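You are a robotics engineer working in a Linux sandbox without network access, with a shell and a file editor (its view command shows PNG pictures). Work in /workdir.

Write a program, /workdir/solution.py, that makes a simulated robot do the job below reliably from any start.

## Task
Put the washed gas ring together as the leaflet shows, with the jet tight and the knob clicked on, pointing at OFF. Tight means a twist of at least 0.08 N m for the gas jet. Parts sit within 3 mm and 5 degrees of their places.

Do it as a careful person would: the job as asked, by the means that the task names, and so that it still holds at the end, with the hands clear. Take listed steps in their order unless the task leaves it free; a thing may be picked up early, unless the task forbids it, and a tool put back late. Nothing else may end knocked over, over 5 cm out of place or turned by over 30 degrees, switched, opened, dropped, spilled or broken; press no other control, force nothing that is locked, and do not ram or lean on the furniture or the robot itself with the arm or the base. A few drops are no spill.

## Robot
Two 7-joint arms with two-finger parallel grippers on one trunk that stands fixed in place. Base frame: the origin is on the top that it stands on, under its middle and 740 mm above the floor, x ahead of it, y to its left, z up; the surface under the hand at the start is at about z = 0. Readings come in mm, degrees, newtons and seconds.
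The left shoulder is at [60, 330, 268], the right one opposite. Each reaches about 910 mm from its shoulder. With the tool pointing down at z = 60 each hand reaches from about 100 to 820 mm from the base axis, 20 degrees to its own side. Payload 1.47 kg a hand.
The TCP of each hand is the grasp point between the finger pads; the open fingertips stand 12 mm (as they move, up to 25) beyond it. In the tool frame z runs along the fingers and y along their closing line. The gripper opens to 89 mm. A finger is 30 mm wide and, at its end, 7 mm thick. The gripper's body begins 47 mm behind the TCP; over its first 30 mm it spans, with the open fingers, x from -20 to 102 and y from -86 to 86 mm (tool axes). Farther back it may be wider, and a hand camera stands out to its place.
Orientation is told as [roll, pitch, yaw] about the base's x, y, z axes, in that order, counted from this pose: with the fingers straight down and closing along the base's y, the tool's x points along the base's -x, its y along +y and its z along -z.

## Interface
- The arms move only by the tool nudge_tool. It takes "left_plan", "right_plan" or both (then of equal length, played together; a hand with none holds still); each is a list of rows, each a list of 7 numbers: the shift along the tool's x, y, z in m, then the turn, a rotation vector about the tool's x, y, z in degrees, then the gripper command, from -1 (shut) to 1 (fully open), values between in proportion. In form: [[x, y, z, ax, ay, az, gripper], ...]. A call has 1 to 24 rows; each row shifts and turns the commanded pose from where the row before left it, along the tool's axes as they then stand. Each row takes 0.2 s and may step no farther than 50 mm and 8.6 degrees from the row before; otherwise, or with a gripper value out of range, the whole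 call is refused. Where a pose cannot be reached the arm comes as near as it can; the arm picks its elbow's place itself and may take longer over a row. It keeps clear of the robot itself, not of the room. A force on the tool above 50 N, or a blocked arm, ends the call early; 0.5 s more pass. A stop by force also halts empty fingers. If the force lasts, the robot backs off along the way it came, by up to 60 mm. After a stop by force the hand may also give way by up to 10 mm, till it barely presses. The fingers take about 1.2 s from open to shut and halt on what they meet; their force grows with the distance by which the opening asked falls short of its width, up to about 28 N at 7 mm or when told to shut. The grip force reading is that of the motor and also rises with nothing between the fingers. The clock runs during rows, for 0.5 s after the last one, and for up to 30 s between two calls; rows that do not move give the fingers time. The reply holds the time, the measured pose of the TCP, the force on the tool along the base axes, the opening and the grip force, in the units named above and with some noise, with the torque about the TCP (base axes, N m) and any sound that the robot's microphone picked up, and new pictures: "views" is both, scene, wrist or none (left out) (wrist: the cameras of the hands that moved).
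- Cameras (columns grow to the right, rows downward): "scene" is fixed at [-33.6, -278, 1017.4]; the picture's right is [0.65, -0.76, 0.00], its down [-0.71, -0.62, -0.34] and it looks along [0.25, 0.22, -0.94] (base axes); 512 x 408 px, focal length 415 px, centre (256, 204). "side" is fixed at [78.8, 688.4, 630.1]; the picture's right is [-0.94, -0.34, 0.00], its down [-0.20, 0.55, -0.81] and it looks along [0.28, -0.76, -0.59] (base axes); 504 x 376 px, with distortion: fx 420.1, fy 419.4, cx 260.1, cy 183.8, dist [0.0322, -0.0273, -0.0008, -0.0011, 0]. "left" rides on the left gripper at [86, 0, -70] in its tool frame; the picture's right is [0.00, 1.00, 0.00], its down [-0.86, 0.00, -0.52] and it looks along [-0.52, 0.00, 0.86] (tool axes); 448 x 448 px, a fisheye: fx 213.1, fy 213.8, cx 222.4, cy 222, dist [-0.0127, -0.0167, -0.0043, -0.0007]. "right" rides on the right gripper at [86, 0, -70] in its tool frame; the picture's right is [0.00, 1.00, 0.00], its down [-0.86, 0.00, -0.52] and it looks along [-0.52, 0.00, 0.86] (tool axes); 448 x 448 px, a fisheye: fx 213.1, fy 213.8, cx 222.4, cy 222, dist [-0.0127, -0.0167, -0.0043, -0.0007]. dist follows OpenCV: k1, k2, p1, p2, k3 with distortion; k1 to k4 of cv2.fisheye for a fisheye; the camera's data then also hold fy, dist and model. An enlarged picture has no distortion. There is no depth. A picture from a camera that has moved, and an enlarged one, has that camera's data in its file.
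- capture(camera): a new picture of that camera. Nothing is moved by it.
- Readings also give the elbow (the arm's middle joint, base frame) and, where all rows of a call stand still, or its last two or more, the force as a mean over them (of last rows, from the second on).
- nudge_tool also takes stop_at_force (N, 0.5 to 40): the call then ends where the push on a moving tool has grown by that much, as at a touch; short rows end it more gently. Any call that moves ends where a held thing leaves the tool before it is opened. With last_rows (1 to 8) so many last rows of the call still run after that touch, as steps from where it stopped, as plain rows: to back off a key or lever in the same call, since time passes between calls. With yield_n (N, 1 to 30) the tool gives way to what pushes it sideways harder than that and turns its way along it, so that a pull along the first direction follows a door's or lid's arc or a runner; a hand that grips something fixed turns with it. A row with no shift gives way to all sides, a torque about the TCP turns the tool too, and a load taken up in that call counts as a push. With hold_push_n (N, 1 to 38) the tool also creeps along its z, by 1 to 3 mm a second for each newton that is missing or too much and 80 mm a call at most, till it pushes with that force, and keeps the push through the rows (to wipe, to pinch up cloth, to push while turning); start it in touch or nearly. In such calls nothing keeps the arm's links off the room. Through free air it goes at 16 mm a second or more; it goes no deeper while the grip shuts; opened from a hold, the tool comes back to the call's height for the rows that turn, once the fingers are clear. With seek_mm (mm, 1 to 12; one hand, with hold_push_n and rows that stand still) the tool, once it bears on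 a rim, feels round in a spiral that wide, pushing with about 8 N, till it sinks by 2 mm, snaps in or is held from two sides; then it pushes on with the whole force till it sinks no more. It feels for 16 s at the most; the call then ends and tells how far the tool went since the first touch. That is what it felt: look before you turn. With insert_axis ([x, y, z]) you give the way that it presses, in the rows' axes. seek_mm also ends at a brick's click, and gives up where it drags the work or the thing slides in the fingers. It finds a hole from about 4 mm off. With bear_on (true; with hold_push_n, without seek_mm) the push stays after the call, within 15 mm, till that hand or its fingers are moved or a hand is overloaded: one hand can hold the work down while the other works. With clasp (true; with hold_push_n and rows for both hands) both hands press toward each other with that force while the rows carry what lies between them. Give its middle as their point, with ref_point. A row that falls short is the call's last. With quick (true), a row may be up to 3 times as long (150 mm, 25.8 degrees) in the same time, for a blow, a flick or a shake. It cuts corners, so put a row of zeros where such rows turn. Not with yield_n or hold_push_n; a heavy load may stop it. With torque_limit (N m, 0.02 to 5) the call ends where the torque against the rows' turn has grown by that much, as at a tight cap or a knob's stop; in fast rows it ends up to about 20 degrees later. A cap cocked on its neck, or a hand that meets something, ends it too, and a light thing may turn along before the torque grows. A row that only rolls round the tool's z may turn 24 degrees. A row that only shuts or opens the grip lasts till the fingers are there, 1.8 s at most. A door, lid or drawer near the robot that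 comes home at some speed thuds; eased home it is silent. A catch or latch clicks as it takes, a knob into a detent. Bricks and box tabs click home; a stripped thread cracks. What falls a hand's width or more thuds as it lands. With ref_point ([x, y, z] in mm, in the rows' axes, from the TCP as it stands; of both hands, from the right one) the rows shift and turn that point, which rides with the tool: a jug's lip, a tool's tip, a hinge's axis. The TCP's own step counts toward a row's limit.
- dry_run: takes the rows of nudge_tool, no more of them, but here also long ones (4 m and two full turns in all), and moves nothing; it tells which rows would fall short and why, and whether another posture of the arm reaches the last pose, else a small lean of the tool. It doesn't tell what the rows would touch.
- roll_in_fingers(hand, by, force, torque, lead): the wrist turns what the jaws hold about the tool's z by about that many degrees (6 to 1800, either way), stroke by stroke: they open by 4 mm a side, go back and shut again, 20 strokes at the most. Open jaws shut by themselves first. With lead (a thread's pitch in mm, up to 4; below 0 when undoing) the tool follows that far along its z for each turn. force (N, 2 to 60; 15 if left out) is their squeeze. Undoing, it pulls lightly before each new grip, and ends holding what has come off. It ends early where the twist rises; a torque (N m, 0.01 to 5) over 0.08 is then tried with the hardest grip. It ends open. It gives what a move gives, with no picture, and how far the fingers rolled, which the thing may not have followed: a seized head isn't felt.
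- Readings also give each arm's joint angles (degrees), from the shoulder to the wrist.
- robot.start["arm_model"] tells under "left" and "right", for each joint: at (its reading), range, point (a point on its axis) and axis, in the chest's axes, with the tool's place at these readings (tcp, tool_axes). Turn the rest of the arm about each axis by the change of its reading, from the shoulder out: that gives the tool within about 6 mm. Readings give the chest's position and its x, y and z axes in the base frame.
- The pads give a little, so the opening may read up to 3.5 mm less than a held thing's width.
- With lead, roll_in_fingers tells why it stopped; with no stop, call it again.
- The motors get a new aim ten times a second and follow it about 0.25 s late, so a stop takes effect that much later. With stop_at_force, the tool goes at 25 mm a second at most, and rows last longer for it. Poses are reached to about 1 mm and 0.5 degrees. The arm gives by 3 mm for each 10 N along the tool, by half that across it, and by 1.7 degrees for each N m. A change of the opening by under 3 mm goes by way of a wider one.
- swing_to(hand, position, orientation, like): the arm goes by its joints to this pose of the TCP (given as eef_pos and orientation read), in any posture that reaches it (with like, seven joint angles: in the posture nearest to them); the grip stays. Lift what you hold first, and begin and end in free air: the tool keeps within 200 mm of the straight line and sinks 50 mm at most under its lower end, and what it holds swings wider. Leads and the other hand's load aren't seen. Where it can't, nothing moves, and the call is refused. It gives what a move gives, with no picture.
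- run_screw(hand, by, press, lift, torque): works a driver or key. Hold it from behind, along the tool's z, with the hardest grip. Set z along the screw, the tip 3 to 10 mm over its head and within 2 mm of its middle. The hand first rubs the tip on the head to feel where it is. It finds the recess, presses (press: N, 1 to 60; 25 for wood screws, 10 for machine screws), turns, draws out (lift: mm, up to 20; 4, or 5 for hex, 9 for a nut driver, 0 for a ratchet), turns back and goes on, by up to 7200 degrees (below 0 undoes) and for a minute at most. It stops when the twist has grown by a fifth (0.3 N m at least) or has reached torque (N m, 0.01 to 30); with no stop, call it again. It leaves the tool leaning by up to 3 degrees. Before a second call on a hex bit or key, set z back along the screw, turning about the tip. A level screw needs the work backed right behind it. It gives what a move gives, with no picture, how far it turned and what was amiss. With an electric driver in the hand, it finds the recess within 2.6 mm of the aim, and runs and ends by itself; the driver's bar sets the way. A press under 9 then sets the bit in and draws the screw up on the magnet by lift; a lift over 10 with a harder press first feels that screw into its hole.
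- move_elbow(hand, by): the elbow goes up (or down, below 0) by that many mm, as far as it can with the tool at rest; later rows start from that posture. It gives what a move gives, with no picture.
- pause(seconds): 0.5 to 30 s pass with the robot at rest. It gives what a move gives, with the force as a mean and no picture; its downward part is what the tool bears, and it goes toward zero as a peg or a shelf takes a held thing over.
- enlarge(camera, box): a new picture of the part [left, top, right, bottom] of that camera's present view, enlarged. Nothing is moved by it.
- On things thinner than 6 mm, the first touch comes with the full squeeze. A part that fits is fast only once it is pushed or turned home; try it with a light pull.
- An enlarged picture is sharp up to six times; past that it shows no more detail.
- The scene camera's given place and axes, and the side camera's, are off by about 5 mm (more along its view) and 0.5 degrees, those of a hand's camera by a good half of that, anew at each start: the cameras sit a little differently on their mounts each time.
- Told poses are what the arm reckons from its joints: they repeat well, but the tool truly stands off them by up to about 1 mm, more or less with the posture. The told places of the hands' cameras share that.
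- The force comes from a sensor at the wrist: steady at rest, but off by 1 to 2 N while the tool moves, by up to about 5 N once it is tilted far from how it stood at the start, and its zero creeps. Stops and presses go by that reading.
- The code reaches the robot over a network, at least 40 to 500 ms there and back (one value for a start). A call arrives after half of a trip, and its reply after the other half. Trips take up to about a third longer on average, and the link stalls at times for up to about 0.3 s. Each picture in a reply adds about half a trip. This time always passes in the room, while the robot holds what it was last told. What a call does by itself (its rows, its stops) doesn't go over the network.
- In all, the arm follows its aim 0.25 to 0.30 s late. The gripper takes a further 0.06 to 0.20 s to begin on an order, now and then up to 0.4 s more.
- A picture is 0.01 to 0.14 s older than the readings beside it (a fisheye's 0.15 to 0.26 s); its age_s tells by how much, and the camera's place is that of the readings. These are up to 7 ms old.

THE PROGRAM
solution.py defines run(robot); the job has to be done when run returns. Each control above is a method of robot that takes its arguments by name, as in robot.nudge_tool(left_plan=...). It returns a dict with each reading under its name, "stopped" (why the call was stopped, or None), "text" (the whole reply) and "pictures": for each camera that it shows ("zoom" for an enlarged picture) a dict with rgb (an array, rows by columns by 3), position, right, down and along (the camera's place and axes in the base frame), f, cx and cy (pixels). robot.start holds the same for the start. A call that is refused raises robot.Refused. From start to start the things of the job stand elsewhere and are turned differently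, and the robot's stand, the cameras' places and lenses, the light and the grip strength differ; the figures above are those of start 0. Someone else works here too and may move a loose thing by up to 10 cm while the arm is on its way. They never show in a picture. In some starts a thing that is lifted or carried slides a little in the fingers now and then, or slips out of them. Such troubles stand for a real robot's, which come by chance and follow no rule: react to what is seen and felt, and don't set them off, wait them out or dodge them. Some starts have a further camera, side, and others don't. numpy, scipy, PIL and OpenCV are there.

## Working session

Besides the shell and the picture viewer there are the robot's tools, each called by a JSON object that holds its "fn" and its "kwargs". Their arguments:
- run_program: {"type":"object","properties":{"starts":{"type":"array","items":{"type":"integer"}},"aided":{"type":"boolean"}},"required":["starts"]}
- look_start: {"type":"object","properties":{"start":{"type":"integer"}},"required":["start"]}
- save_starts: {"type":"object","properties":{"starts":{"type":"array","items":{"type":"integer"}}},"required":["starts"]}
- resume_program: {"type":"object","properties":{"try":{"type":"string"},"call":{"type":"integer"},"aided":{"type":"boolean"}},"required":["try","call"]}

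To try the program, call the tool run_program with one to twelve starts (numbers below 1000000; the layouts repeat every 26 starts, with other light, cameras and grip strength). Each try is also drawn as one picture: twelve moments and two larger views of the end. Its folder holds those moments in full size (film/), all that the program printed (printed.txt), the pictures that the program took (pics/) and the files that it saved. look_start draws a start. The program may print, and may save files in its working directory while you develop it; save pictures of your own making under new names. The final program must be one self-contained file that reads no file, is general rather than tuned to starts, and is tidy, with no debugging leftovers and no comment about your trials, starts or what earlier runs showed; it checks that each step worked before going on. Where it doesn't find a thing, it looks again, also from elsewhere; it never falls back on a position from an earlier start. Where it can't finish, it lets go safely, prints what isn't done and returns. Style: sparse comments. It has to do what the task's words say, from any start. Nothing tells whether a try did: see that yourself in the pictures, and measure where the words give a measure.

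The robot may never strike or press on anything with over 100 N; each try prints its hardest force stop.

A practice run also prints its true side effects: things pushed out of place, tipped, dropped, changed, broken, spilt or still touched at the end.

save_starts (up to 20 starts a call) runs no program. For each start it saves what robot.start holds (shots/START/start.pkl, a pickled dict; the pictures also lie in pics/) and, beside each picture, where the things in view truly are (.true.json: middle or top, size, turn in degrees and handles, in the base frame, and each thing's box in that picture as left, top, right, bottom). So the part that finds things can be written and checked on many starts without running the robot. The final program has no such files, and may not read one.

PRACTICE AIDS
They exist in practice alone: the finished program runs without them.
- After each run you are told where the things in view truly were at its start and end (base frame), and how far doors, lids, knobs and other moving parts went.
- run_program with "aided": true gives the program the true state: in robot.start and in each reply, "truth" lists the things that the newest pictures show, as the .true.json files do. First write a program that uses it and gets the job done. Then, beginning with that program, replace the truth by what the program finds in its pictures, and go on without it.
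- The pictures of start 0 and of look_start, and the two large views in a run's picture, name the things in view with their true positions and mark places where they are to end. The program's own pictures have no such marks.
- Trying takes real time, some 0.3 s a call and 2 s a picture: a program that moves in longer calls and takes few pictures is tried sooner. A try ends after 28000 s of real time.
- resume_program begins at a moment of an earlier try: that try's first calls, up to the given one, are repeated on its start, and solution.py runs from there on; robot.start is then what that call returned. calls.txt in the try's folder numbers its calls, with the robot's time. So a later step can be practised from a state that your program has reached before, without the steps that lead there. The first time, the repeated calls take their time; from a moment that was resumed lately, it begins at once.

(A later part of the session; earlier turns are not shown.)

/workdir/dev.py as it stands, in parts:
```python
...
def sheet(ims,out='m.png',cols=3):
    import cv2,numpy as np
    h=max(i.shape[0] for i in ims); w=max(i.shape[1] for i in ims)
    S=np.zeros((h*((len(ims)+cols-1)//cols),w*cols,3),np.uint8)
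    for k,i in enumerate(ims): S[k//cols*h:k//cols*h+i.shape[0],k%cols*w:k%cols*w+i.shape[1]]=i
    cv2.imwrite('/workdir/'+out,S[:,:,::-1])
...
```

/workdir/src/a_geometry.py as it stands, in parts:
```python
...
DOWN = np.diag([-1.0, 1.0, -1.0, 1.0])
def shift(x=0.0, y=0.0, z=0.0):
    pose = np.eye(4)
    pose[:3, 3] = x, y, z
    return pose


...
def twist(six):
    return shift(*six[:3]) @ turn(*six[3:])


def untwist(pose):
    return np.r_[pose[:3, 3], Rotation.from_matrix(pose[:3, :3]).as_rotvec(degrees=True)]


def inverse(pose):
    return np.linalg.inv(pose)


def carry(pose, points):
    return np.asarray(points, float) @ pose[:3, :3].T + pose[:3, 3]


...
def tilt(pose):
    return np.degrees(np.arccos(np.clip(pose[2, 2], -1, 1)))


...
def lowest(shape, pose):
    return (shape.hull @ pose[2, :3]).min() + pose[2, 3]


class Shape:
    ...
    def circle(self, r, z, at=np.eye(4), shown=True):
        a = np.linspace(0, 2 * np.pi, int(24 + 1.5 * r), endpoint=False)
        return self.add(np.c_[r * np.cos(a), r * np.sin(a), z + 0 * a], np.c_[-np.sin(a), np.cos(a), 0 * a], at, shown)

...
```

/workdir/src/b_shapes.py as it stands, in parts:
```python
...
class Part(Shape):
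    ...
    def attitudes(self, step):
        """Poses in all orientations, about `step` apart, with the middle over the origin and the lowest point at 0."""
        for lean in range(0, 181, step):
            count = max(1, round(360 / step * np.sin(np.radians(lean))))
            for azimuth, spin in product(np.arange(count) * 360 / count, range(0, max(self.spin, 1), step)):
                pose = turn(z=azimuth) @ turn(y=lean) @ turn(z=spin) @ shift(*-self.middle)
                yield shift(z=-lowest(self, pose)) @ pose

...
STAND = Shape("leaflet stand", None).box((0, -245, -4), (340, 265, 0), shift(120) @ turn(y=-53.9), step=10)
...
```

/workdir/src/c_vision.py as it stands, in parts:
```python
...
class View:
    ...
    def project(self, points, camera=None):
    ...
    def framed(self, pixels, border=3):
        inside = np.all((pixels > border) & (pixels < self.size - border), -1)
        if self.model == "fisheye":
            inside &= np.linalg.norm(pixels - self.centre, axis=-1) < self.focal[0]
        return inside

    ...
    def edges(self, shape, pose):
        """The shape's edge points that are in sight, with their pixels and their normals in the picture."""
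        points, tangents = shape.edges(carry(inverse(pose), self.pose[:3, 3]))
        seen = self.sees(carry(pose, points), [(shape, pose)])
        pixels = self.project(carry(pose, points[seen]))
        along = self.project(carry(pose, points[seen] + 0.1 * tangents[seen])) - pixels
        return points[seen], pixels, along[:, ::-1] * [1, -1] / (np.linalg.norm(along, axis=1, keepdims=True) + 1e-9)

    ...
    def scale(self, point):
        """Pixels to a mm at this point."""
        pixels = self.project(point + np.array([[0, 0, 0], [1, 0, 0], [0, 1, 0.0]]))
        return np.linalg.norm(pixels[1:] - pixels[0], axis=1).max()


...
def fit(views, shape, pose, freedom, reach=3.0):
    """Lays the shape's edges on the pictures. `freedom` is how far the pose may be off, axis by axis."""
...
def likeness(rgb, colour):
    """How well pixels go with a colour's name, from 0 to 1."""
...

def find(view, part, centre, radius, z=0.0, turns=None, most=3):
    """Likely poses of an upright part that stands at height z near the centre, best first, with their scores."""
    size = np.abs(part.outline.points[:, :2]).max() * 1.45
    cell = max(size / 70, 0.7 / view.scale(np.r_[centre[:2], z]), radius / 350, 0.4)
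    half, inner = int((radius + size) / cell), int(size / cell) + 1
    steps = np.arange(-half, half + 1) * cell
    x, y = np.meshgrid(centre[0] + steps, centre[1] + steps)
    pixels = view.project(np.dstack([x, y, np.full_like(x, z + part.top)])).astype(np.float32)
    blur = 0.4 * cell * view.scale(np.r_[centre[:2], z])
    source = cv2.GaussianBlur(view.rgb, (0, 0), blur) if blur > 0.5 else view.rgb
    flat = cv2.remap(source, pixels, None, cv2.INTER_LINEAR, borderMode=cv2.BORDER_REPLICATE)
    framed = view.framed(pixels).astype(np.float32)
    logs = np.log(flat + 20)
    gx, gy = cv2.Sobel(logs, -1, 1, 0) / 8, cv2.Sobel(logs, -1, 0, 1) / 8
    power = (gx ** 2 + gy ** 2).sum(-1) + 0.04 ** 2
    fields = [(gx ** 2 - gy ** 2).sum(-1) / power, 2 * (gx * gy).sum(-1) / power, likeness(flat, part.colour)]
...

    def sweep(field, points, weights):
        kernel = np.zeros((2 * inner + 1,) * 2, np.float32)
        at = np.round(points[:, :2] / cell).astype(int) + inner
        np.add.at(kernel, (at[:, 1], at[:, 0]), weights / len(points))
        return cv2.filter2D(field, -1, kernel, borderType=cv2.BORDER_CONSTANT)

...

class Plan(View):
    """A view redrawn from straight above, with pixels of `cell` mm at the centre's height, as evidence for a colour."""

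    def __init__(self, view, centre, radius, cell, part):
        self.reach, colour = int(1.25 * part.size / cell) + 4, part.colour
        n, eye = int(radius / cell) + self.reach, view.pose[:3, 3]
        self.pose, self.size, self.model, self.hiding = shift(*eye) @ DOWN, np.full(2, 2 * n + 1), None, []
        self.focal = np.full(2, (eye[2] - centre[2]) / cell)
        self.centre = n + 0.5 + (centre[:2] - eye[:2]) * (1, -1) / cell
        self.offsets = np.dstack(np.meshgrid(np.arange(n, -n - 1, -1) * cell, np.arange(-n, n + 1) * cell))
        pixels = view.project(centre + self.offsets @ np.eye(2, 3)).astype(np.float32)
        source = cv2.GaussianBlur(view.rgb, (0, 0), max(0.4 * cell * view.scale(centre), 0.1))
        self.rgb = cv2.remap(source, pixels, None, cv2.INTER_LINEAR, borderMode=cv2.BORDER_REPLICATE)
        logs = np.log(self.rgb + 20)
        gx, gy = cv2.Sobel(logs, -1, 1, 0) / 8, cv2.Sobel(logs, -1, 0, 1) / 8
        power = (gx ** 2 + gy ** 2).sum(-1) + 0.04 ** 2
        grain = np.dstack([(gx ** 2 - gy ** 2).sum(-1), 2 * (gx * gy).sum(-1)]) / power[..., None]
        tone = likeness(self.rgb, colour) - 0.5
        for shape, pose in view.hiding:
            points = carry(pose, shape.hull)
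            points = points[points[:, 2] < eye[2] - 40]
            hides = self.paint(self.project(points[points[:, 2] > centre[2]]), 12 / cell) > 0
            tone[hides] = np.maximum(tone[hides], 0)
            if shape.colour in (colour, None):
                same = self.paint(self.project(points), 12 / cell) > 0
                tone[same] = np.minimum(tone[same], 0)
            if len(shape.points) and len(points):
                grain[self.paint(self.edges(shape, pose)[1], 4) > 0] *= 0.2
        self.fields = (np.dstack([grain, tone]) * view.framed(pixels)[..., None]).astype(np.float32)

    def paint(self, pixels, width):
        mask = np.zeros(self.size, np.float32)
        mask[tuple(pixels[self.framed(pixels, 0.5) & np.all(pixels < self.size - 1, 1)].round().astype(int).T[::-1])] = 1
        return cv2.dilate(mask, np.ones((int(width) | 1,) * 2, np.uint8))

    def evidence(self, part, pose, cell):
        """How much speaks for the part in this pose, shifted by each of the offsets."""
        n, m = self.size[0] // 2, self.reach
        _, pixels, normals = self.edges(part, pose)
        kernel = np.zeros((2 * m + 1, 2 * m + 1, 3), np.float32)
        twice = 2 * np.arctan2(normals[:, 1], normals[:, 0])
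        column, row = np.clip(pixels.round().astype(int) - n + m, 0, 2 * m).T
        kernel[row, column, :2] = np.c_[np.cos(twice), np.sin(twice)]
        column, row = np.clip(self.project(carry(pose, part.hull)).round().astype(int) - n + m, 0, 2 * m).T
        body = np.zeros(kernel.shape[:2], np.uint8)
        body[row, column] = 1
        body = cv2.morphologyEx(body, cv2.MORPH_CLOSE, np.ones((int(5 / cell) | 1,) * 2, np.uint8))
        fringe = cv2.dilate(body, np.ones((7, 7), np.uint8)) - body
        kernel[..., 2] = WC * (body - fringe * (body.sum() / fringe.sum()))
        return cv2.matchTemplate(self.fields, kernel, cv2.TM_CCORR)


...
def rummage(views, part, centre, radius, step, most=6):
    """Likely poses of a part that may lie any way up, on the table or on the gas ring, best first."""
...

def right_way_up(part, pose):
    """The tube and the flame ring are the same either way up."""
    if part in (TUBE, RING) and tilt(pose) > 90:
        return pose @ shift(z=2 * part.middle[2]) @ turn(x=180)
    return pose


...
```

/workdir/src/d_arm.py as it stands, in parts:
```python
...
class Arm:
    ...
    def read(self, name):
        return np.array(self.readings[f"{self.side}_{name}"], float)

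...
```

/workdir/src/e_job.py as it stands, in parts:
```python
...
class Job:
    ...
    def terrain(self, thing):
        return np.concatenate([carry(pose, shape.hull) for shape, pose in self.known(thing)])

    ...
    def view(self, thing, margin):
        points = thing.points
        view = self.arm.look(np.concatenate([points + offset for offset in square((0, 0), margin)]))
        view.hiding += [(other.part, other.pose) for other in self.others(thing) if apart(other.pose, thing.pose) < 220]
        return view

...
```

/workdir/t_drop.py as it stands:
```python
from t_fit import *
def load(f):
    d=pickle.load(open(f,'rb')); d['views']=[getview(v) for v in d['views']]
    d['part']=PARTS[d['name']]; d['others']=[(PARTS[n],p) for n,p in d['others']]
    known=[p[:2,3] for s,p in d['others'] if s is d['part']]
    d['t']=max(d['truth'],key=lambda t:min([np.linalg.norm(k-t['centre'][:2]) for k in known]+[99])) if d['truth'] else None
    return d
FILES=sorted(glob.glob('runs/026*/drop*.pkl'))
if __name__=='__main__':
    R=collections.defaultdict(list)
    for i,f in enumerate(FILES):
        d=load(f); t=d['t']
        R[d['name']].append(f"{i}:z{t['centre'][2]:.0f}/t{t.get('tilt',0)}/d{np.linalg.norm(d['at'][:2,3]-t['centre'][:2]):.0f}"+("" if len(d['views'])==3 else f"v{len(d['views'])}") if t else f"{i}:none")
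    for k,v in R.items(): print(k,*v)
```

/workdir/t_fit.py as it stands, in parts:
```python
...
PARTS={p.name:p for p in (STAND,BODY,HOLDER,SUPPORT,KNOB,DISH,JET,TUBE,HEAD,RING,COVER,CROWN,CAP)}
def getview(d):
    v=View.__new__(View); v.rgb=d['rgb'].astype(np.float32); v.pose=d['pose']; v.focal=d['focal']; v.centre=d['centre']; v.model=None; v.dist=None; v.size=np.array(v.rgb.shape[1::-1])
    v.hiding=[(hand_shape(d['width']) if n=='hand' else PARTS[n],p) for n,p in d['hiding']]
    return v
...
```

```bash
cd /workdir && grep -E "^\[(705|706|707) " runs/027_start1054/log.txt | cut -c1-520 | head -8; echo; grep -E "^\[(1232|1233) " runs/027_start1044/log.txt | cut -c1-620 | head -4; echo;  grep -E "^\[(278|279|280) " runs/027_start1042/log.txt | cut -c1-560 | head -8
```

```text
[705 1164.8]    move_elbow l 0 {'hand': 'left', 'by': 300} [ 204.1 -315.1  250.6] [  0.   -0.1 150.3] F [-0.1 -0.3 -0.2] T [ 0.03 -0.03 -0.01] w 88.8 E 445 | left hand out of reach, approached as far as the arm can: row 1
[705 1171.0]       aim: step [-0.01  0.16  0.08] miss [0.04 0.6  0.17] [0.07 0.09 0.25]
[706 1171.0]    nudge_tool l 24  [ 204.  -315.2  303.7] [  0.2   0.1 150.3] F [-0.1 -0.4 -0.2] T [ 0.05 -0.03 -0.01] w 88.8 E 401 | left hand out of reach, approached as far as the arm can: row 3 (row 3: the arm is stretched; short by 18.0 mm and 0.0 degrees)
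[706 1172.2]       aim: step [-310.3  -737.53  -31.5 ] miss [-0.   -0.01 -0.  ] [-0. -0. -0.]
[707 1172.2]    nudge_tool l 9  [ 380.2 -181.6  307.8] [  0.    0.2 178.8] F [ 0.2 -0.4  0. ] T [ 0.05  0.01 -0.02] w 88.8 E 506 | 
[707 1174.7]       aim: step [ 0.39 -0.77 -0.02] miss [-0.16 -0.03 -0.13] [ 0.18 -0.2  -0.38]
[707 1174.7] ! TROUBLE in hand_views the left arm did not arrive (out of reach)
[707 1174.7] ! TROUBLE in make_out the left arm did not arrive (out of reach)

[1232 2759.3]    nudge_tool r 24  [235.3 130.1 138.2] [   1.    69.9 -107.5] F [-0.2  0.4  0.2] T [-0.13 -0.03 -0.01] w 42.9 E 560 | right hand out of reach, approached as far as the arm can: row 3 (row 3: joint 5, 7 at its end (1 is at the shoulder); short by 6.0 mm and 0.0 degrees)
[1232 2761.5]       aim: step [-246.12  555.91 -191.8 ] miss [-0.    0.01 -0.  ] [ 0. -0.  0.]
[1233 2761.5]    nudge_tool r 17  [184.6 -31.8  25.7] [  -4.4   59.2 -115.8] F [ 4.2  7.  13.1] T [ 0.04 -0.53  0.08] w 43.3 E 558 | right hand out of reach, approached as far as the arm can: row 6 (row 6: the arm would meet the robot's body; short by 44.0 mm and 3.0 degrees)
[1233 2764.1]       aim: step [297.42 150.15 160.48] miss [0. 0. 0.] [ 0. -0.  0.]

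[279  581.1]    nudge_tool r 24  [328.2  48.7 101.3] [  -1.4   37.  -122.1] F [-0.6  0.2 -0.6] T [ 0.02 -0.06 -0.05] w 17.6 E 554 | 
[279  588.0]       aim: step [-0.35  0.17 -0.19] miss [-0.84  0.17 -0.56] [0.18 0.13 0.37]
[280  588.0]    nudge_tool r 16  [357.1  76.7  83.2] [  -0.7   51.3 -156. ] F [ 1.  -0.2 -0.4] T [0.02 0.13 0.06] w 17.6 E 444 | right hand out of reach, approached as far as the arm can: row 7 (row 7: the arm would meet the robot's body; short by 5.0 mm and 4.0 degrees)
[280  590.2]       aim: step [-34.98 -34.38  47.91] miss [-0. -0.  0.] [-0.  0.  0.]
[280  590.2] ! TROUBLE in set_down the right arm did not arrive (out of reach)
[280  590.2] ! TROUBLE in bring_out the right arm did not arrive (out of reach)
[280  590.2] > back_off gas jet[367.82  82.15  53.7   -5.12  21.96  21.74] False
```

```bash
cd /workdir && cat > t_sv.py <<'E'
from t_fit import *
import time
FILES=sorted(glob.glob('runs/027_*/survey*.pkl')+glob.glob('runs/0[3-9]*/survey*.pkl')+glob.glob('runs/02[89]*/survey*.pkl'))
def load(f):
    d=pickle.load(open(f,'rb')); d['views']=[getview(v) for v in d['views']]; d['part']=PARTS[d['name']]
    c=np.array(d['centre'][:2]); ts=sorted(d['truth'],key=lambda t:np.linalg.norm(np.array(t['centre'][:2])-c))
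    ts=[t for t in ts if not (d['name']=='pot support' and t.get('tilt',0)<8)]
    d['t']=ts[0] if ts else None; d['off']=np.linalg.norm(np.array(ts[0]['centre'][:2])-c) if ts else 999
    return d
if __name__=='__main__':
    C=collections.Counter()
    for i,f in enumerate(FILES):
        d=load(f); k=(d['name'],d['radius'],'pos' if d['off']<d['radius']+5 else 'neg',len(d['views'])); C[k]+=1
        if d['radius']==30 and d['off']<35 and d['name']=='pot support': print(i,f[9:],d['t']['centre'],d['t'].get('tilt'),d['t'].get('turn'),round(d['off']))
    print(d['t']); 
    for k in sorted(C): print(k,C[k],end='; ')
E
python3 t_sv.py; python3 -c "
import pickle;d=pickle.load(open('/workdir/shots/16/start.pkl','rb'));m=d['arm_model']['right'];print(m['range'],m['at']);print(d['arm_model']['left']['range'])"
```

```text
61 start1044/survey1014.pkl [263.0, 214.0, 5.0] 90 None 2
63 start1044/survey1047.pkl [263.0, 219.0, 5.0] 90 None 1
65 start1044/survey1081.pkl [302.0, 240.0, 5.0] 90 None 6
77 start1044/survey482.pkl [431.0, -229.0, 5.0] 90 None 6
79 start1044/survey521.pkl [266.0, 215.0, 5.0] 90 None 2
81 start1044/survey554.pkl [267.0, 213.0, 5.0] 90 None 1
82 start1044/survey564.pkl [267.0, 213.0, 5.0] 90 None 27
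86 start1044/survey672.pkl [461.0, -209.0, 31.0] 90 None 10
88 start1044/survey761.pkl [348.0, -265.0, 5.0] 90 None 6
90 start1044/survey793.pkl [348.0, -266.0, 5.0] 90 None 6
92 start1044/survey832.pkl [264.0, 214.0, 5.0] 90 None 1
94 start1044/survey866.pkl [294.0, 236.0, 5.0] 90 None 1
96 start1044/survey887.pkl [294.0, 236.0, 5.0] 90 None 29
98 start1044/survey975.pkl [324.0, -279.0, 5.0] 90 None 1
169 start1047/survey1111.pkl [367.0, -259.0, 8.0] 53 None 27
170 start1047/survey1121.pkl [367.0, -259.0, 8.0] 53 None 31
179 start1047/survey440.pkl [367.0, -259.0, 8.0] 53 None 1
214 start1047/survey835.pkl [367.0, -259.0, 8.0] 53 None 10
{'name': 'flame cap', 'centre': [47.0, -226.0, 8.0], 'size': [54.0, 54.0, 15.0], 'yaw': 120.0, 'tilt': 0, 'foot_top_z': [0.0, 15.0]}
('burner head', 30, 'neg', 2) 9; ('burner head', 30, 'neg', 3) 18; ('burner head', 30, 'pos', 3) 7; ('burner head', 200, 'neg', 2) 2; ('burner head', 200, 'neg', 3) 5; ('burner head', 200, 'pos', 2) 1; ('burner head', 200, 'pos', 3) 8; ('flame cap', 30, 'neg', 0) 2; ('flame cap', 30, 'neg', 2) 1; ('flame cap', 30, 'neg', 3) 2; ('flame cap', 30, 'pos', 2) 1; ('flame cap', 200, 'neg', 1) 1; ('flame cap', 200, 'pos', 2) 9; ('flame ring', 30, 'pos', 3) 3; ('flame ring', 200, 'pos', 3) 3; ('gas jet', 30, 'neg', 1) 1; ('gas jet', 30, 'neg', 2) 6; ('gas jet', 30, 'neg', 3) 32; ('gas jet', 30, 'pos', 3) 8; ('gas jet', 200, 'neg', 2) 2; ('gas jet', 200, 'neg', 3) 6; ('gas jet', 200, 'pos', 3) 12; ('gas knob', 30, 'pos', 3) 1; ('gas knob', 200, 'pos', 3) 1; ('inner crown', 30, 'pos', 3) 4; ('inner crown', 200, 'pos', 3) 4; ('mixing tube', 30, 'pos', 3) 2; ('mixing tube', 200, 'pos', 3) 2; ('pot support', 30, 'neg', 0) 1; ('pot support', 30, 'neg', 1) 1; ('pot support', 30, 'neg', 2) 12; ('pot support', 30, 'neg', 3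) 37; ('pot support', 30, 'pos', 3) 18; ('pot support', 200, 'neg', 2) 2; ('pot support', 200, 'neg', 3) 10; ('pot support', 200, 'pos', 3) 19; ('spill dish', 30, 'pos', 3) 3; ('spill dish', 200, 'pos', 3) 3; [[-175.0, 175.0], [-116.0, 118.0], [-175.0, 175.0], [-3.0, 181.0], [-175.0, 175.0], [-95.0, 178.0], [-175.0, 175.0]] [-60.57, -33.61, 37.3, 120.75, 19.64, 87.26, 150.82]
[[-175.0, 175.0], [-116.0, 118.0], [-175.0, 175.0], [-3.0, 181.0], [-175.0, 175.0], [-95.0, 178.0], [-175.0, 175.0]]
```

```bash
cd /workdir && grep -E "guess" runs/027_start1044/log.txt | awk -F'[][ ]+' '$2==521 || $2==564 || $2==554' | sort -k1,1 -k8,8nr | awk '{c[$1]++; if(c[$1]<=4)print}' | cut -c1-130; cat > t_v.py <<'E'
from t_sv import *
ims=[]
for i in map(int,sys.argv[1:]):
    d=load(FILES[i])
    for v in d['views']:
        im=(255*(v.rgb/255)**0.7).astype(np.uint8); ims.append(cv2.resize(im,(340,340),interpolation=cv2.INTER_AREA))
dev.sheet(ims,cols=3); print(v.size)
E
python3 t_v.py 79 179 86
```

```text
[521  992.5]       guess score 0.11 ev 2.2 n 681 tilt 56 [306.61 254.35  62.44  62.69   1.44 -86.58]
[521  992.5]       guess score 0.13 ev 2.1 n 613 tilt 124 [276.52 283.33 111.51  96.48 -77.57  -6.55]
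[521  992.5]       guess score 0.14 ev 1.8 n 473 tilt 96 [254.55 206.63 135.77 -92.1   39.19  46.77]
[521  992.5]       guess score 0.14 ev 2.0 n 622 tilt 63 [279.55 169.3   75.39 -59.06  27.18  46.63]
[554 1098.1]       guess score 0.14 ev 1.8 n 588 tilt 116 [253.57 265.01  97.39 106.43 -49.58 -25.88]
[554 1098.1]       guess score 0.14 ev 2.1 n 539 tilt 120 [262.03 267.12  99.92  83.83 -85.99   0.18]
[554 1098.1]       guess score 0.14 ev 2.2 n 430 tilt 80 [257.3  270.84  94.8   77.18 -29.34 -46.44]
[554 1098.1]       guess score 0.16 ev 2.1 n 424 tilt 122 [250.16 267.57 123.11 110.7  -54.25 -21.41]
[564 1143.5]       guess score 0.13 ev 0.8 n 685 tilt 44 [328.14 264.14  60.72  36.56 -26.6  -45.46]
[564 1143.5]       guess score 0.15 ev 1.4 n 674 tilt 22 [320.37 265.86  97.    24.02   3.88 -80.95]
[564 1143.5]       guess score 0.18 ev 1.2 n 682 tilt 39 [332.01 267.92  63.57  40.61 -11.97 -76.06]
[564 1143.5]       guess score 0.18 ev 1.4 n 696 tilt 141 [ 277.89  172.16  150.91 -122.89  -96.61  -50.49]
[448 448]
```

View /workdir/m.png

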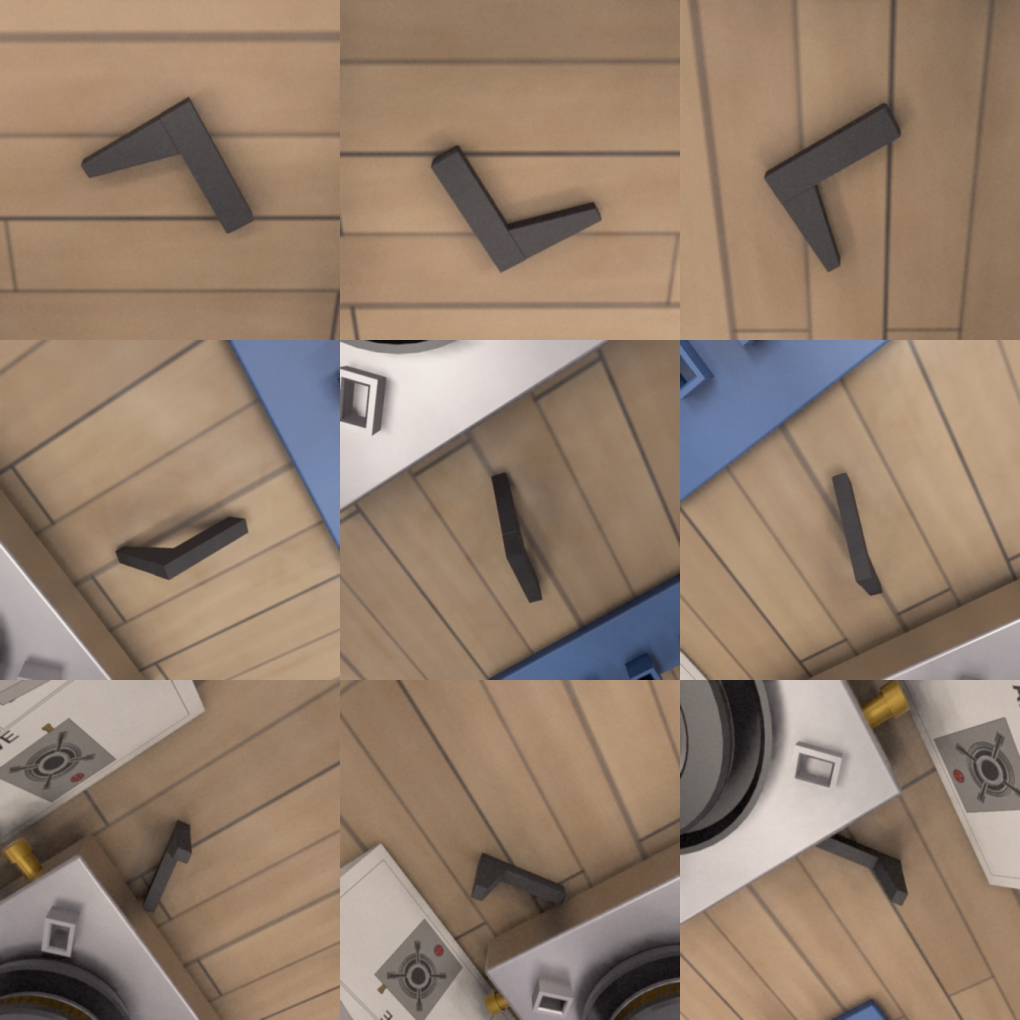

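```bash
cd /workdir && cat > t_prof.py <<'E'
from t_sv import *
import cProfile,pstats
cv2.setNumThreads(1)
d=load(FILES[79]); pr=cProfile.Profile(); pr.enable()
r=rummage(d['views'],d['part'],np.array(d['centre']),30,45)
pr.disable(); pstats.Stats(pr).sort_stats('tottime').print_stats(8)
E
OMP_NUM_THREADS=1 python3 t_prof.py | cut -c1-140 | grep -v "^$" | head -16; cat dev.py | head -30
```

```text
         529540 function calls (529539 primitive calls) in 6.409 seconds
   Ordered by: internal time
   List reduced from 143 to 8 due to restriction <8>
   ncalls  tottime  percall  cumtime  percall filename:lineno(function)
     1584    2.351    0.001    2.351    0.001 {matchTemplate}
    16699    1.053    0.000    1.053    0.000 {method 'reduce' of 'numpy.ufunc' objects}
    22158    0.968    0.000    0.973    0.000 sol:53(carry)
     1710    0.684    0.000    2.322    0.001 sol:153(solid)
     1710    0.417    0.000    3.138    0.002 sol:325(sees)
     6948    0.178    0.000    0.320    0.000 sol:309(project)
     1584    0.108    0.000    6.165    0.004 sol:511(evidence)
import glob,pickle
def load(names=None):
    src=''.join(open(f).read() for f in sorted(glob.glob('/workdir/src/*.py')) if names is None or f.split('/')[-1][0] in names)
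    g={'__name__':'sol'}; exec(compile(src,'sol','exec'),g); return g
L=lambda n,r='004': pickle.load(open(f'/workdir/runs/{r}_start0/{n}.pkl','rb'))
def overlay(G,view,shape,pose,up=2,text=''):
    import cv2,numpy as np
    im=cv2.resize((255*(view.rgb/255)**0.7).astype(np.uint8),None,fx=up,fy=up,interpolation=cv2.INTER_CUBIC)
    P=G['carry'](pose,shape.points); seen=view.sees(P,[(shape,pose)])
    for u in view.project(P[seen]): cv2.circle(im,tuple(np.round(((u+.5)*up-.5)*8).astype(int)),8,(0,255,0),-1,cv2.LINE_AA,3)
    cv2.putText(im,text,(5,20),0,0.6,(255,255,0),2)
    return im
def sheet(ims,out='m.png',cols=3):
    import cv2,numpy as np
    h=max(i.shape[0] for i in ims); w=max(i.shape[1] for i in ims)
    S=np.zeros((h*((len(ims)+cols-1)//cols),w*cols,3),np.uint8)
    for k,i in enumerate(ims): S[k//cols*h:k//cols*h+i.shape[0],k%cols*w:k%cols*w+i.shape[1]]=i
    cv2.imwrite('/workdir/'+out,S[:,:,::-1])
def gn(res,x,iters=3,c=0.6,nrob=None):
    import numpy as np
    for _ in range(iters):
        r=res(x); J=np.array([(res(x+1e-3*e)-r)/1e-3 for e in np.eye(len(x))]).T
        dx=np.zeros(len(x))
        for k in range(6):
            e=r+J@dx; w=1/(1+(e/c)**2) if k else np.ones(len(e))
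            if nrob: w[nrob:]=1
            dx=-np.linalg.solve(J.T@(J*w[:,None]),J.T@(w*r))
        x=x+dx
    return x,np.median(np.abs(res(x)[:nrob]))
```

```bash
cd /workdir && cp -r src src_old3 && python3 - <<'E'
p='src/c_vision.py'; s=open(p).read()
a=s.index("class Plan(View):"); b=s.index("def right_way_up")
new='''class Plan(View):
    """A view redrawn from straight above, with pixels of `cell` mm at the centre's height, as evidence for a part."""

    def __init__(self, view, part, centre, radius, cell):
        self.part, self.cell, self.reach = part, cell, int(1.25 * part.size / cell) + 4
        n, eye = int(radius / cell) + self.reach, view.pose[:3, 3]
        self.pose, self.size, self.model, self.hiding = shift(*eye) @ DOWN, np.full(2, 2 * n + 1), None, []
        self.focal = np.full(2, (eye[2] - centre[2]) / cell)
        self.centre = n + 0.5 + (centre[:2] - eye[:2]) * (1, -1) / cell
        offsets = np.dstack(np.meshgrid(np.arange(n, -n - 1, -1) * cell, np.arange(-n, n + 1) * cell))
        self.offsets = offsets[self.reach:-self.reach, self.reach:-self.reach]
        fields = flatten(view, centre + offsets @ np.eye(2, 3), cell, part.colour, 0.5)
        grain, tone = fields[..., :2], fields[..., 2]
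        for shape, pose in view.hiding:
            points = carry(pose, shape.hull)
            points = points[points[:, 2] < eye[2] - 40]
            hides = self.paint(self.project(points[points[:, 2] > centre[2]]), 12 / cell)
            tone[hides] = np.maximum(tone[hides], 0)
            if shape.colour in (part.colour, None):
                same = self.paint(self.project(points), 12 / cell)
                tone[same] = np.minimum(tone[same], 0)
            if len(shape.points) and len(points):
                grain[self.paint(self.edges(shape, pose)[1], 4)] *= 0.2
        self.fields = fields

    def paint(self, pixels, width):
        mask = np.zeros(self.size, np.uint8)
        column, row = pixels[self.framed(pixels, 1)].round().astype(int).T
        mask[row, column] = 1
        return cv2.dilate(mask, np.ones((int(width) | 1,) * 2, np.uint8)) > 0

    def evidence(self, pose):
        """How much speaks for the part in this pose, shifted by each of the offsets."""
        def cells(pixels):
            return tuple(np.clip(pixels.round().astype(int) - self.size // 2 + self.reach, 0, 2 * self.reach).T[::-1])

        _, pixels, normals = self.edges(self.part, pose)
        kernel = np.zeros((2 * self.reach + 1, 2 * self.reach + 1, 3), np.float32)
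        twice = 2 * np.arctan2(normals[:, 1], normals[:, 0])
        kernel[..., :2][cells(pixels)] = np.c_[np.cos(twice), np.sin(twice)]
        body = np.zeros(kernel.shape[:2], np.uint8)
        body[cells(self.project(carry(pose, self.part.hull)))] = 1
        body = cv2.morphologyEx(body, cv2.MORPH_CLOSE, np.ones((int(5 / self.cell) | 1,) * 2, np.uint8))
        fringe = cv2.dilate(body, np.ones((7, 7), np.uint8)) - body
        kernel[..., 2] = 0.2 * (body - fringe * (body.sum() / fringe.sum()))
        return cv2.matchTemplate(self.fields, kernel, cv2.TM_CCORR) * self.cell / self.part.size


def best_offset(plans, pose, allowed=1):
    score = allowed * np.mean([plan.evidence(pose) for plan in plans], 0)
    best = np.unravel_index(score.argmax(), score.shape)
    return score[best], shift(*plans[0].offsets[best])


def climb(views, part, pose):
    """Turns, raises and shifts the pose for as long as the evidence for it grows."""
    plans = [Plan(view, part, carry(pose, part.middle), 12, max(part.size / 24, 0.6)) for view in views]
    score, offset = best_offset(plans, pose)
    for step in (12, 12, 12, 6, 6, 3):
        for move in np.r_[np.eye(6)[2:], -np.eye(6)[2:]] * step * (0, 0, 0.4, 1, 1, 1):
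            middle = shift(*carry(pose, part.middle))
            other = middle @ twist(move) @ inverse(middle) @ pose
            if (found := best_offset(plans, other))[0] > score:
                (score, offset), pose = found, other
    return score, offset @ pose


def differ(part, a, b):
    """Whether two poses of a part are far apart or unlike."""
    change = inverse(a) @ b
    angle = np.linalg.norm(untwist(change)[3:]) if part.spin else tilt(change)
    return angle > 40 or np.linalg.norm(carry(change, part.middle) - part.middle) > 25


def rummage(views, part, centre, radius, terrain, most=8):
    """(evidence, pose) pairs, best first, for a part that may lie any way up on the table or on the terrain."""
    found, distinct = [], []
    for floor in (0, 30, 60, 85, 110):
        middle = np.r_[centre[:2], floor + 12]
        plans = [Plan(view, part, middle, radius, max(part.size / 20, radius / 140, 0.7)) for view in views]
        allowed = np.linalg.norm(plans[0].offsets, axis=-1) <= radius
        if floor:
            shelf = cKDTree(terrain[np.abs(terrain[:, 2] - floor) < 12, :2])
            allowed &= shelf.query(centre[:2] + plans[0].offsets)[0] < 8 + part.size / 3
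        for pose in part.attitudes(30) if allowed.any() else ():
            pose = shift(*centre[:2], floor) @ pose
            score, offset = best_offset(plans, pose, allowed)
            found.append((score, offset @ pose))
    for _, pose in sorted(found, key=lambda item: -item[0]):
        if len(distinct) < most and all(differ(part, pose, other) for other in distinct):
            distinct.append(pose)
    return sorted((climb(views, part, pose) for pose in distinct), key=lambda item: -item[0])


def settle(views, part, guesses):
    """The guesses laid on the pictures, best first, each scored by its edges and its evidence."""
    fits = []
    for pose in guesses:
        for reach in (5, 2):
            found = fit(views, part, pose, (4, 4, 4, 8, 8, 8), reach)
            pose = found.pose
        plans = [Plan(view, part, carry(pose, part.middle), 0, max(part.size / 40, 0.5)) for view in views]
        fits.append((found, best_offset(plans, pose)[0]))
    return sorted(fits, key=lambda item: -item[0].score * item[1])


'''
s=s[:a]+new+s[b:]
old=s[s.index("    pixels = view.project(np.dstack([x, y, np.full_like"):s.index("    def sweep(")]
s=s.replace(old,'''    fields = cv2.split(flatten(view, np.dstack([x, y, np.full_like(x, z + part.top)]), cell, part.colour))

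''')
s=s.replace('''def find(view''','''def flatten(view, points, cell, colour, even=0.0):
    """On a level grid of points: the direction of edges (two channels) and the likeness to a colour, less `even`."""
    pixels = view.project(points).astype(np.float32)
    blur = 0.4 * cell * view.scale(points.mean((0, 1)))
    source = cv2.GaussianBlur(view.rgb, (0, 0), blur) if blur > 0.5 else view.rgb
    rgb = cv2.remap(source, pixels, None, cv2.INTER_LINEAR, borderMode=cv2.BORDER_REPLICATE)
    gx, gy = (cv2.Sobel(np.log(rgb + 20), -1, *order) / 8 for order in ((1, 0), (0, 1)))
    power = (gx ** 2 + gy ** 2).sum(-1) + 0.04 ** 2
    fields = [(gx ** 2 - gy ** 2).sum(-1) / power, 2 * (gx * gy).sum(-1) / power, likeness(rgb, colour) - even]
    return (np.dstack(fields) * view.framed(pixels)[..., None]).astype(np.float32)


def find(view''',1)
open(p,'w').write(s)
E
cat > t_mo.py <<'E'
from t_sv import *
cv2.setNumThreads(1)
def terr(d): return np.concatenate([carry(p,s.hull) for s,p in d['views'][0].hiding if s.name not in('hand',STAND.name)])
def one(i):
    d=load(FILES[i]); part=d['part']; t0=time.time()
    r=rummage(d['views'],part,np.array(d['centre']),30,terr(d)); t1=time.time()
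    fs=settle(d['views'],part,[p for _,p in r[:4]])
    pickle.dump([(f.pose,f.score,f.count,e) for f,e in fs],open(f'/tmp/mo_{i}.pkl','wb'))
    tt=f"z{d['t']['centre'][2]:.0f} t{d['t'].get('tilt',0)}" if d['off']<35 else 'NEG'
    out=f"{i:3d} {part.name:12s} {len(d['views'])} {tt:9s} {t1-t0:.0f}+{time.time()-t1:.0f}s"
    for f,e in fs[:3]:
        err=np.linalg.norm(carry(f.pose,part.middle)-d['t']['centre']) if d['t'] else 999
        out+=f" | s{f.score:.2f} e{e:.1f} n{f.count} t{tilt(f.pose):.0f} low{lowest(part,f.pose):.0f} err{err:.0f}"
    return out
if __name__=='__main__':
    from multiprocessing import Pool
    sel=[]; C=collections.Counter()
    for i,f in enumerate(FILES):
        d=load(f)
        if d['radius']==30 and len(d['views'])>1:
            k=(d['name'],d['off']<35,tuple(d['t']['centre']) if d['off']<35 else 0); C[k]+=1
            if (sys.argv[1]=='pos' and d['off']<35 and C[k]<=1) or (sys.argv[1]=='neg' and d['off']>60 and C[k]%3==1): sel.append(i)
    if sys.argv[1].isdigit(): sel=[int(a) for a in sys.argv[1:]]
    with Pool(2) as P:
        for l in P.imap(one,sel): print(l,flush=True)
E
time OMP_NUM_THREADS=1 timeout 570 python3 t_mo.py pos
```

```text
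  1 burner head  3 z12 t180  7+6s | s0.54 e27.5 n848 t178 low-4 err3 | s0.23 e24.0 n1853 t9 low-0 err3 | s0.14 e17.4 n1894 t4 low18 err21
 44 burner head  3 z12 t180  7+6s | s0.51 e27.1 n844 t177 low-3 err2 | s0.25 e26.0 n1879 t1 low-1 err0 | s0.13 e15.6 n1805 t17 low23 err31
 46 burner head  3 z12 t180  7+5s | s0.53 e28.1 n845 t178 low-3 err3 | s0.25 e26.2 n1881 t0 low0 err0 | s0.14 e17.5 n1843 t21 low15 err27
 49 spill dish   3 z10 t0    5+3s | s0.69 e28.5 n1257 t1 low-2 err2 | s0.69 e28.6 n1257 t1 low-2 err2 | s0.69 e28.5 n1257 t1 low-2 err2
 51 gas jet      3 z9 t90    4+1s | s0.59 e12.8 n341 t90 low-1 err1 | s0.32 e11.1 n320 t128 low-2 err1 | s0.28 e11.4 n368 t55 low-5 err1
 53 gas jet      3 z9 t87    4+1s | s0.64 e11.6 n297 t87 low-2 err2 | s0.30 e10.2 n303 t162 low-1 err1 | s0.29 e10.4 n327 t108 low-3 err5
 57 gas jet      3 z9 t87    5+1s | s0.59 e10.6 n281 t88 low-1 err2 | s0.33 e7.9 n243 t108 low-1 err4 | s0.32 e7.0 n362 t29 low-4 err4
 59 spill dish   3 z39 t30   5+3s | s0.71 e27.7 n1228 t30 low-3 err1 | s0.71 e27.7 n1228 t30 low-3 err1 | s0.71 e27.7 n1228 t30 low-3 err1
 61 pot support  3 z5 t90    12+2s | s0.75 e10.6 n620 t89 low-1 err1 | s0.75 e10.6 n620 t89 low-1 err1 | s0.28 e7.4 n651 t81 low-6 err7
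 63 pot support  3 z5 t90    12+2s | s0.78 e10.8 n702 t90 low-1 err1 | s0.78 e10.8 n702 t90 low-1 err1 | s0.78 e10.8 n702 t90 low-1 err1
 65 pot support  3 z5 t90    12+2s | s0.79 e10.2 n613 t90 low-1 err1 | s0.79 e10.2 n615 t91 low-1 err0 | s0.44 e9.1 n682 t93 low-6 err4
 67 gas knob     3 z13 t130  8+2s | s0.54 e21.1 n412 t130 low-0 err1 | s0.23 e14.3 n650 t28 low-5 err7 | s0.23 e14.3 n664 t15 low-5 err5
 69 mixing tube  3 z15 t0    5+3s | s0.61 e11.9 n699 t180 low-1 err1 | s0.61 e11.9 n700 t0 low-1 err1 | s0.61 e11.9 n699 t180 low-1 err1
 71 burner head  3 z76 t22   9+6s | s0.72 e15.9 n1767 t22 low53 err0 | s0.72 e15.6 n1765 t22 low53 err0 | s0.72 e15.6 n1768 t22 low53 err0
 73 flame ring   3 z6 t0     4+3s | s0.63 e19.9 n1061 t0 low-1 err1 | s0.62 e20.1 n1061 t0 low-1 err1 | s0.62 e19.9 n1061 t0 low-1 err1
 75 inner crown  3 z8 t0     6+3s | s0.62 e20.6 n745 t0 low-0 err1 | s0.62 e20.5 n743 t0 low-0 err1 | s0.62 e20.4 n743 t0 low-0 err1
 77 pot support  3 z5 t90    23+2s | s0.67 e9.5 n600 t90 low-0 err1 | s0.67 e9.5 n602 t90 low-0 err1 | s0.30 e7.3 n685 t71 low-11 err5
 79 pot support  3 z5 t90    11+2s | s0.71 e10.9 n697 t90 low-1 err1 | s0.71 e10.9 n697 t90 low-1 err1 | s0.71 e10.9 n697 t90 low-1 err1
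 81 pot support  3 z5 t90    10+2s | s0.74 e10.9 n671 t89 low-1 err1 | s0.74 e10.9 n671 t89 low-1 err1 | s0.29 e7.6 n691 t96 low-4 err6
 86 pot support  3 z31 t90   24+2s | s0.74 e6.2 n668 t89 low-1 err1 | s0.42 e4.0 n638 t174 low-2 err6 | s0.32 e3.7 n445 t90 low5 err31
 88 pot support  3 z5 t90    11+2s | s0.68 e10.9 n697 t90 low-1 err1 | s0.68 e10.9 n697 t90 low-1 err1 | s0.44 e8.6 n660 t104 low-6 err7
 90 pot support  3 z5 t90    11+2s | s0.67 e10.9 n697 t91 low-2 err1 | s0.67 e10.9 n697 t91 low-2 err1 | s0.24 e7.5 n670 t82 low-7 err5
 92 pot support  3 z5 t90    12+2s | s0.69 e10.4 n633 t91 low-1 err1 | s0.69 e10.4 n633 t91 low-1 err1 | s0.69 e10.4 n633 t91 low-1 err1
 94 pot support  3 z5 t90    11+2s | s0.77 e10.3 n613 t90 low-1 err1 | s0.77 e10.3 n613 t90 low-1 err1 | s0.77 e10.3 n613 t90 low-1 err1
 98 pot support  3 z5 t90    11+2s | s0.76 e10.7 n702 t90 low-2 err1 | s0.76 e10.7 n702 t90 low-2 err1 | s0.48 e9.1 n703 t90 low-1 err6
100 spill dish   3 z10 t0    5+3s | s0.76 e30.5 n1243 t1 low-2 err2 | s0.75 e30.6 n1244 t1 low-2 err2 | s0.75 e30.5 n1244 t1 low-2 err2
102 gas jet      3 z72 t0    5+1s | s0.72 e12.9 n380 t0 low61 err2 | s0.51 e11.8 n302 t179 low57 err5 | s0.31 e8.7 n319 t127 low62 err2
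104 gas jet      3 z74 t0    5+1s | s0.69 e11.6 n380 t0 low64 err1 | s0.48 e10.6 n277 t179 low59 err5 | s0.31 e8.8 n321 t128 low64 err1
169 pot support  3 z8 t53    11+2s | s0.83 e8.6 n681 t53 low-1 err1 | s0.83 e8.6 n681 t53 low-1 err1 | s0.41 e6.0 n681 t37 low-6 err7
177 flame ring   3 z34 t35   5+3s | s0.74 e18.5 n1051 t35 low-1 err0 | s0.74 e18.3 n1052 t35 low-1 err0 | s0.74 e18.1 n1053 t35 low-1 err0
232 gas jet      3 z10 t0    5+1s | s0.81 e12.9 n379 t0 low-1 err2 | s0.49 e12.1 n300 t179 low-5 err6 | s0.30 e9.1 n333 t103 low-3 err4
235 mixing tube  3 z15 t0    5+3s | s0.67 e11.3 n697 t0 low-1 err1 | s0.67 e11.3 n698 t180 low-1 err1 | s0.66 e11.3 n698 t0 low-1 err1
237 flame ring   3 z6 t180   4+3s | s0.63 e20.4 n1058 t0 low-1 err1 | s0.63 e20.5 n1057 t0 low-1 err1 | s0.62 e20.4 n1059 t0 low-1 err1
239 inner crown  3 z8 t180   5+3s | s0.58 e26.2 n742 t178 low-1 err1 | s0.58 e26.0 n742 t178 low-1 err1 | s0.58 e26.0 n742 t178 low-1 err1
241 inner crown  3 z25 t90   5+3s | s0.59 e17.2 n614 t90 low-1 err1 | s0.59 e17.2 n615 t90 low-1 err1 | s0.45 e16.2 n606 t91 low-1 err1
243 inner crown  3 z8 t0     5+3s | s0.56 e25.2 n803 t0 low-2 err2 | s0.56 e25.1 n803 t0 low-2 err2 | s0.56 e25.0 n803 t0 low-2 err2
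251 flame cap    2 z8 t0     3+1s | s0.80 e25.0 n198 t0 low-1 err2 | s0.46 e24.5 n334 t180 low4 err4 | s0.43 e24.6 n195 t13 low-5 err3
real	3m19.351s
user	6m27.996s
sys	0m0.512s
```

```bash
cd /workdir && time OMP_NUM_THREADS=1 timeout 570 python3 t_mo.py neg | awk '{print}' | cut -c1-80; cat > t_ov.py <<'E'
from t_sv import *
ims=[]
for i in map(int,sys.argv[1:]):
    d=load(FILES[i]); pose=pickle.load(open(f'/tmp/mo_{i}.pkl','rb'))[0][0]
    for v in d['views']:
        u=v.project(carry(pose,d['part'].middle)); h=int(v.scale(pose[:3,3])*d['part'].size*1.15)
        im=cv2.resize(cv2.getRectSubPix((255*(v.rgb/255)**0.7).astype(np.uint8),(2*h+1,2*h+1),tuple(map(float,u))),(420,420),interpolation=cv2.INTER_CUBIC); k=420/(2*h+1)
        for p in v.edges(d['part'],pose)[1]: cv2.circle(im,tuple(np.round((((p-u+h)+.5)*k-.5)*8).astype(int)),6,(0,255,0),-1,cv2.LINE_AA,3)
        ims.append(im)
dev.sheet(ims,cols=3)
E
python3 t_ov.py 1
```

```text
  2 burner head  3 NEG       8+5s | s0.18 e3.5 n1810 t17 low67 err215 | s0.36 e1
 11 burner head  3 NEG       9+5s | s0.23 e4.7 n529 t19 low19 err269 | s0.18 e5.
 15 burner head  3 NEG       6+5s | s0.17 e3.8 n1691 t30 low-13 err336 | s0.16 e
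 19 burner head  3 NEG       8+5s | s0.19 e3.6 n457 t17 low17 err316 | s0.10 e4.
 25 burner head  2 NEG       4+3s | s0.13 e10.5 n1220 t78 low5 err354 | s0.14 e7
 29 burner head  3 NEG       6+5s | s0.16 e6.1 n1832 t42 low-4 err343 | s0.15 e6
 33 burner head  2 NEG       4+3s | s0.28 e11.7 n587 t167 low-10 err542 | s0.19 
 37 burner head  2 NEG       4+3s | s0.19 e12.8 n1244 t24 low-12 err652 | s0.19 
 84 pot support  3 NEG       22+2s | s0.23 e2.2 n632 t132 low1 err129 | s0.26 e1
105 gas jet      3 NEG       4+1s | s0.47 e1.7 n113 t86 low-5 err194 | s0.36 e1.
110 gas jet      3 NEG       4+1s | s0.43 e1.8 n217 t113 low-3 err187 | s0.36 e1
115 gas jet      3 NEG       6+1s | s0.27 e2.5 n252 t113 low69 err360 | s0.26 e2
119 gas jet      2 NEG       3+0s | s0.00 e1.5 n0 t109 low-2 err273 | s0.00 e1.3
123 gas jet      3 NEG       5+1s | s0.47 e1.1 n108 t97 low-4 err223 | s0.32 e1.
127 gas jet      3 NEG       4+1s | s0.33 e1.2 n337 t87 low3 err545 | s0.30 e1.3
131 gas jet      3 NEG       4+1s | s0.24 e1.0 n340 t97 low-13 err216 | s0.27 e0
135 gas jet      3 NEG       5+1s | s0.21 e1.6 n174 t90 low37 err405 | s0.24 e1.
139 gas jet      3 NEG       4+1s | s0.29 e1.0 n321 t118 low4 err477 | s0.25 e1.
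143 gas jet      3 NEG       5+1s | s0.23 e1.2 n304 t113 low-13 err305 | s0.20 e
147 gas jet      3 NEG       4+1s | s0.23 e1.7 n207 t101 low-2 err228 | s0.25 e1
152 gas jet      2 NEG       3+1s | s0.32 e1.3 n194 t131 low-9 err432 | s0.24 e0
156 gas jet      3 NEG       4+1s | s0.29 e2.5 n296 t80 low4 err277 | s0.31 e0.7
158 pot support  2 NEG       7+1s | s0.30 e3.2 n464 t108 low-11 err618 | s0.29 e
162 pot support  3 NEG       11+2s | s0.22 e2.6 n684 t27 low6 err353 | s0.28 e1.
166 pot support  2 NEG       7+1s | s0.36 e2.1 n470 t103 low-6 err299 | s0.38 e1
173 pot support  3 NEG       12+2s | s0.22 e3.6 n656 t98 low-15 err387 | s0.23 e
184 pot support  3 NEG       31+2s | s0.27 e3.2 n696 t120 low1 err49 | s0.26 e3.
188 pot support  3 NEG       12+1s | s0.40 e1.0 n221 t11 low6 err237 | s0.58 e0.
193 pot support  3 NEG       11+1s | s0.62 e1.0 n294 t90 low-13 err274 | s0.73 e
197 pot support  3 NEG       11+2s | s0.56 e2.5 n278 t87 low2 err417 | s0.48 e2.
202 pot support  3 NEG       24+2s | s0.35 e2.2 n340 t107 low1 err301 | s0.31 e1
206 pot support  3 NEG       11+2s | s0.37 e2.3 n670 t83 low-2 err692 | s0.36 e2
210 pot support  3 NEG       30+2s | s0.39 e2.1 n450 t90 low-1 err269 | s0.27 e2
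215 pot support  3 NEG       25+2s | s0.36 e1.9 n563 t76 low5 err246 | s0.34 e1.
219 pot support  2 NEG       8+1s | s0.45 e2.7 n412 t90 low0 err629 | s0.42 e2.5
223 pot support  3 NEG       30+2s | s0.31 e3.4 n562 t54 low4 err50 | s0.34 e2.7
230 pot support  2 NEG       8+1s | s0.27 e2.7 n454 t73 low-2 err640 | s0.23 e2.
247 flame cap    3 NEG       4+2s | s0.17 e5.8 n250 t22 low8 err282 | s0.14 e6.1
real	3m48.844s
user	7m23.180s
sys	0m0.533s
```

View /workdir/m.png

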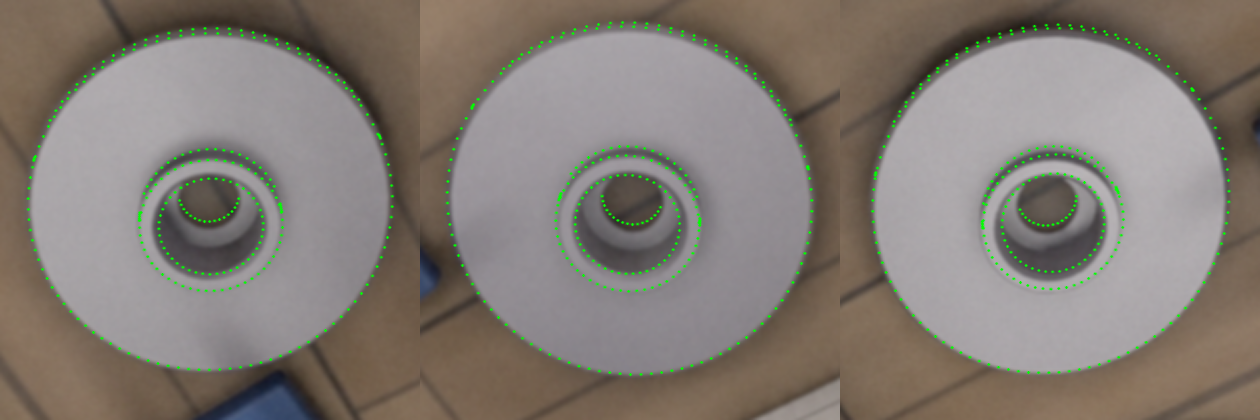

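```bash
cd /workdir && cat > t_rum.py <<'E'
from t_drop import *
import time
cv2.setNumThreads(1)
def one(i):
    d=load(FILES[i]); t=d['t']; part=d['part']; c=np.array(t['centre'],float)
    for v in d['views']: v.hiding+=d['others']+[(STAND,d['body'])]
    t0=time.time(); terrain=np.concatenate([carry(p,s.hull) for s,p in d['others']])
    r=rummage(d['views'],part,d['at'][:2,3],200,terrain)
    e=np.array([np.linalg.norm(carry(p,part.middle)-c) for s,p in r])
    k=int(np.argmax(e<25)) if min(e)<25 else -1
    f,ev=settle(d['views'],part,[p for (_,p),x in zip(r,e) if x<25][:3] or [r[0][1]])[0]
    return f"{i:2d} {part.name[-7:]:7s} z{c[2]:.0f} t{t.get('tilt',0)} d{np.linalg.norm(c[:2]-d['at'][:2,3]):.0f} rank {k} ev {r[0][0]:.1f} {r[k][0]:.1f} | s{f.score:.2f} e{ev:.1f} t{tilt(f.pose):.0f} err{np.linalg.norm(carry(f.pose,part.middle)-c):.0f} {time.time()-t0:.0f}s"
if __name__=='__main__':
    from multiprocessing import Pool
    with Pool(2) as P:
        for l in P.imap(one,[int(a) for a in sys.argv[1:]] or range(len(FILES))): print(l,flush=True)
E
OMP_NUM_THREADS=1 python3 t_rum.py > /tmp/rum.txt 2>&1; sort -k2,2 /tmp/rum.txt
```

```text
Still running in the background as job /tmp/bash_jobs.1000/157df11c7912 (pid 6113).
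```

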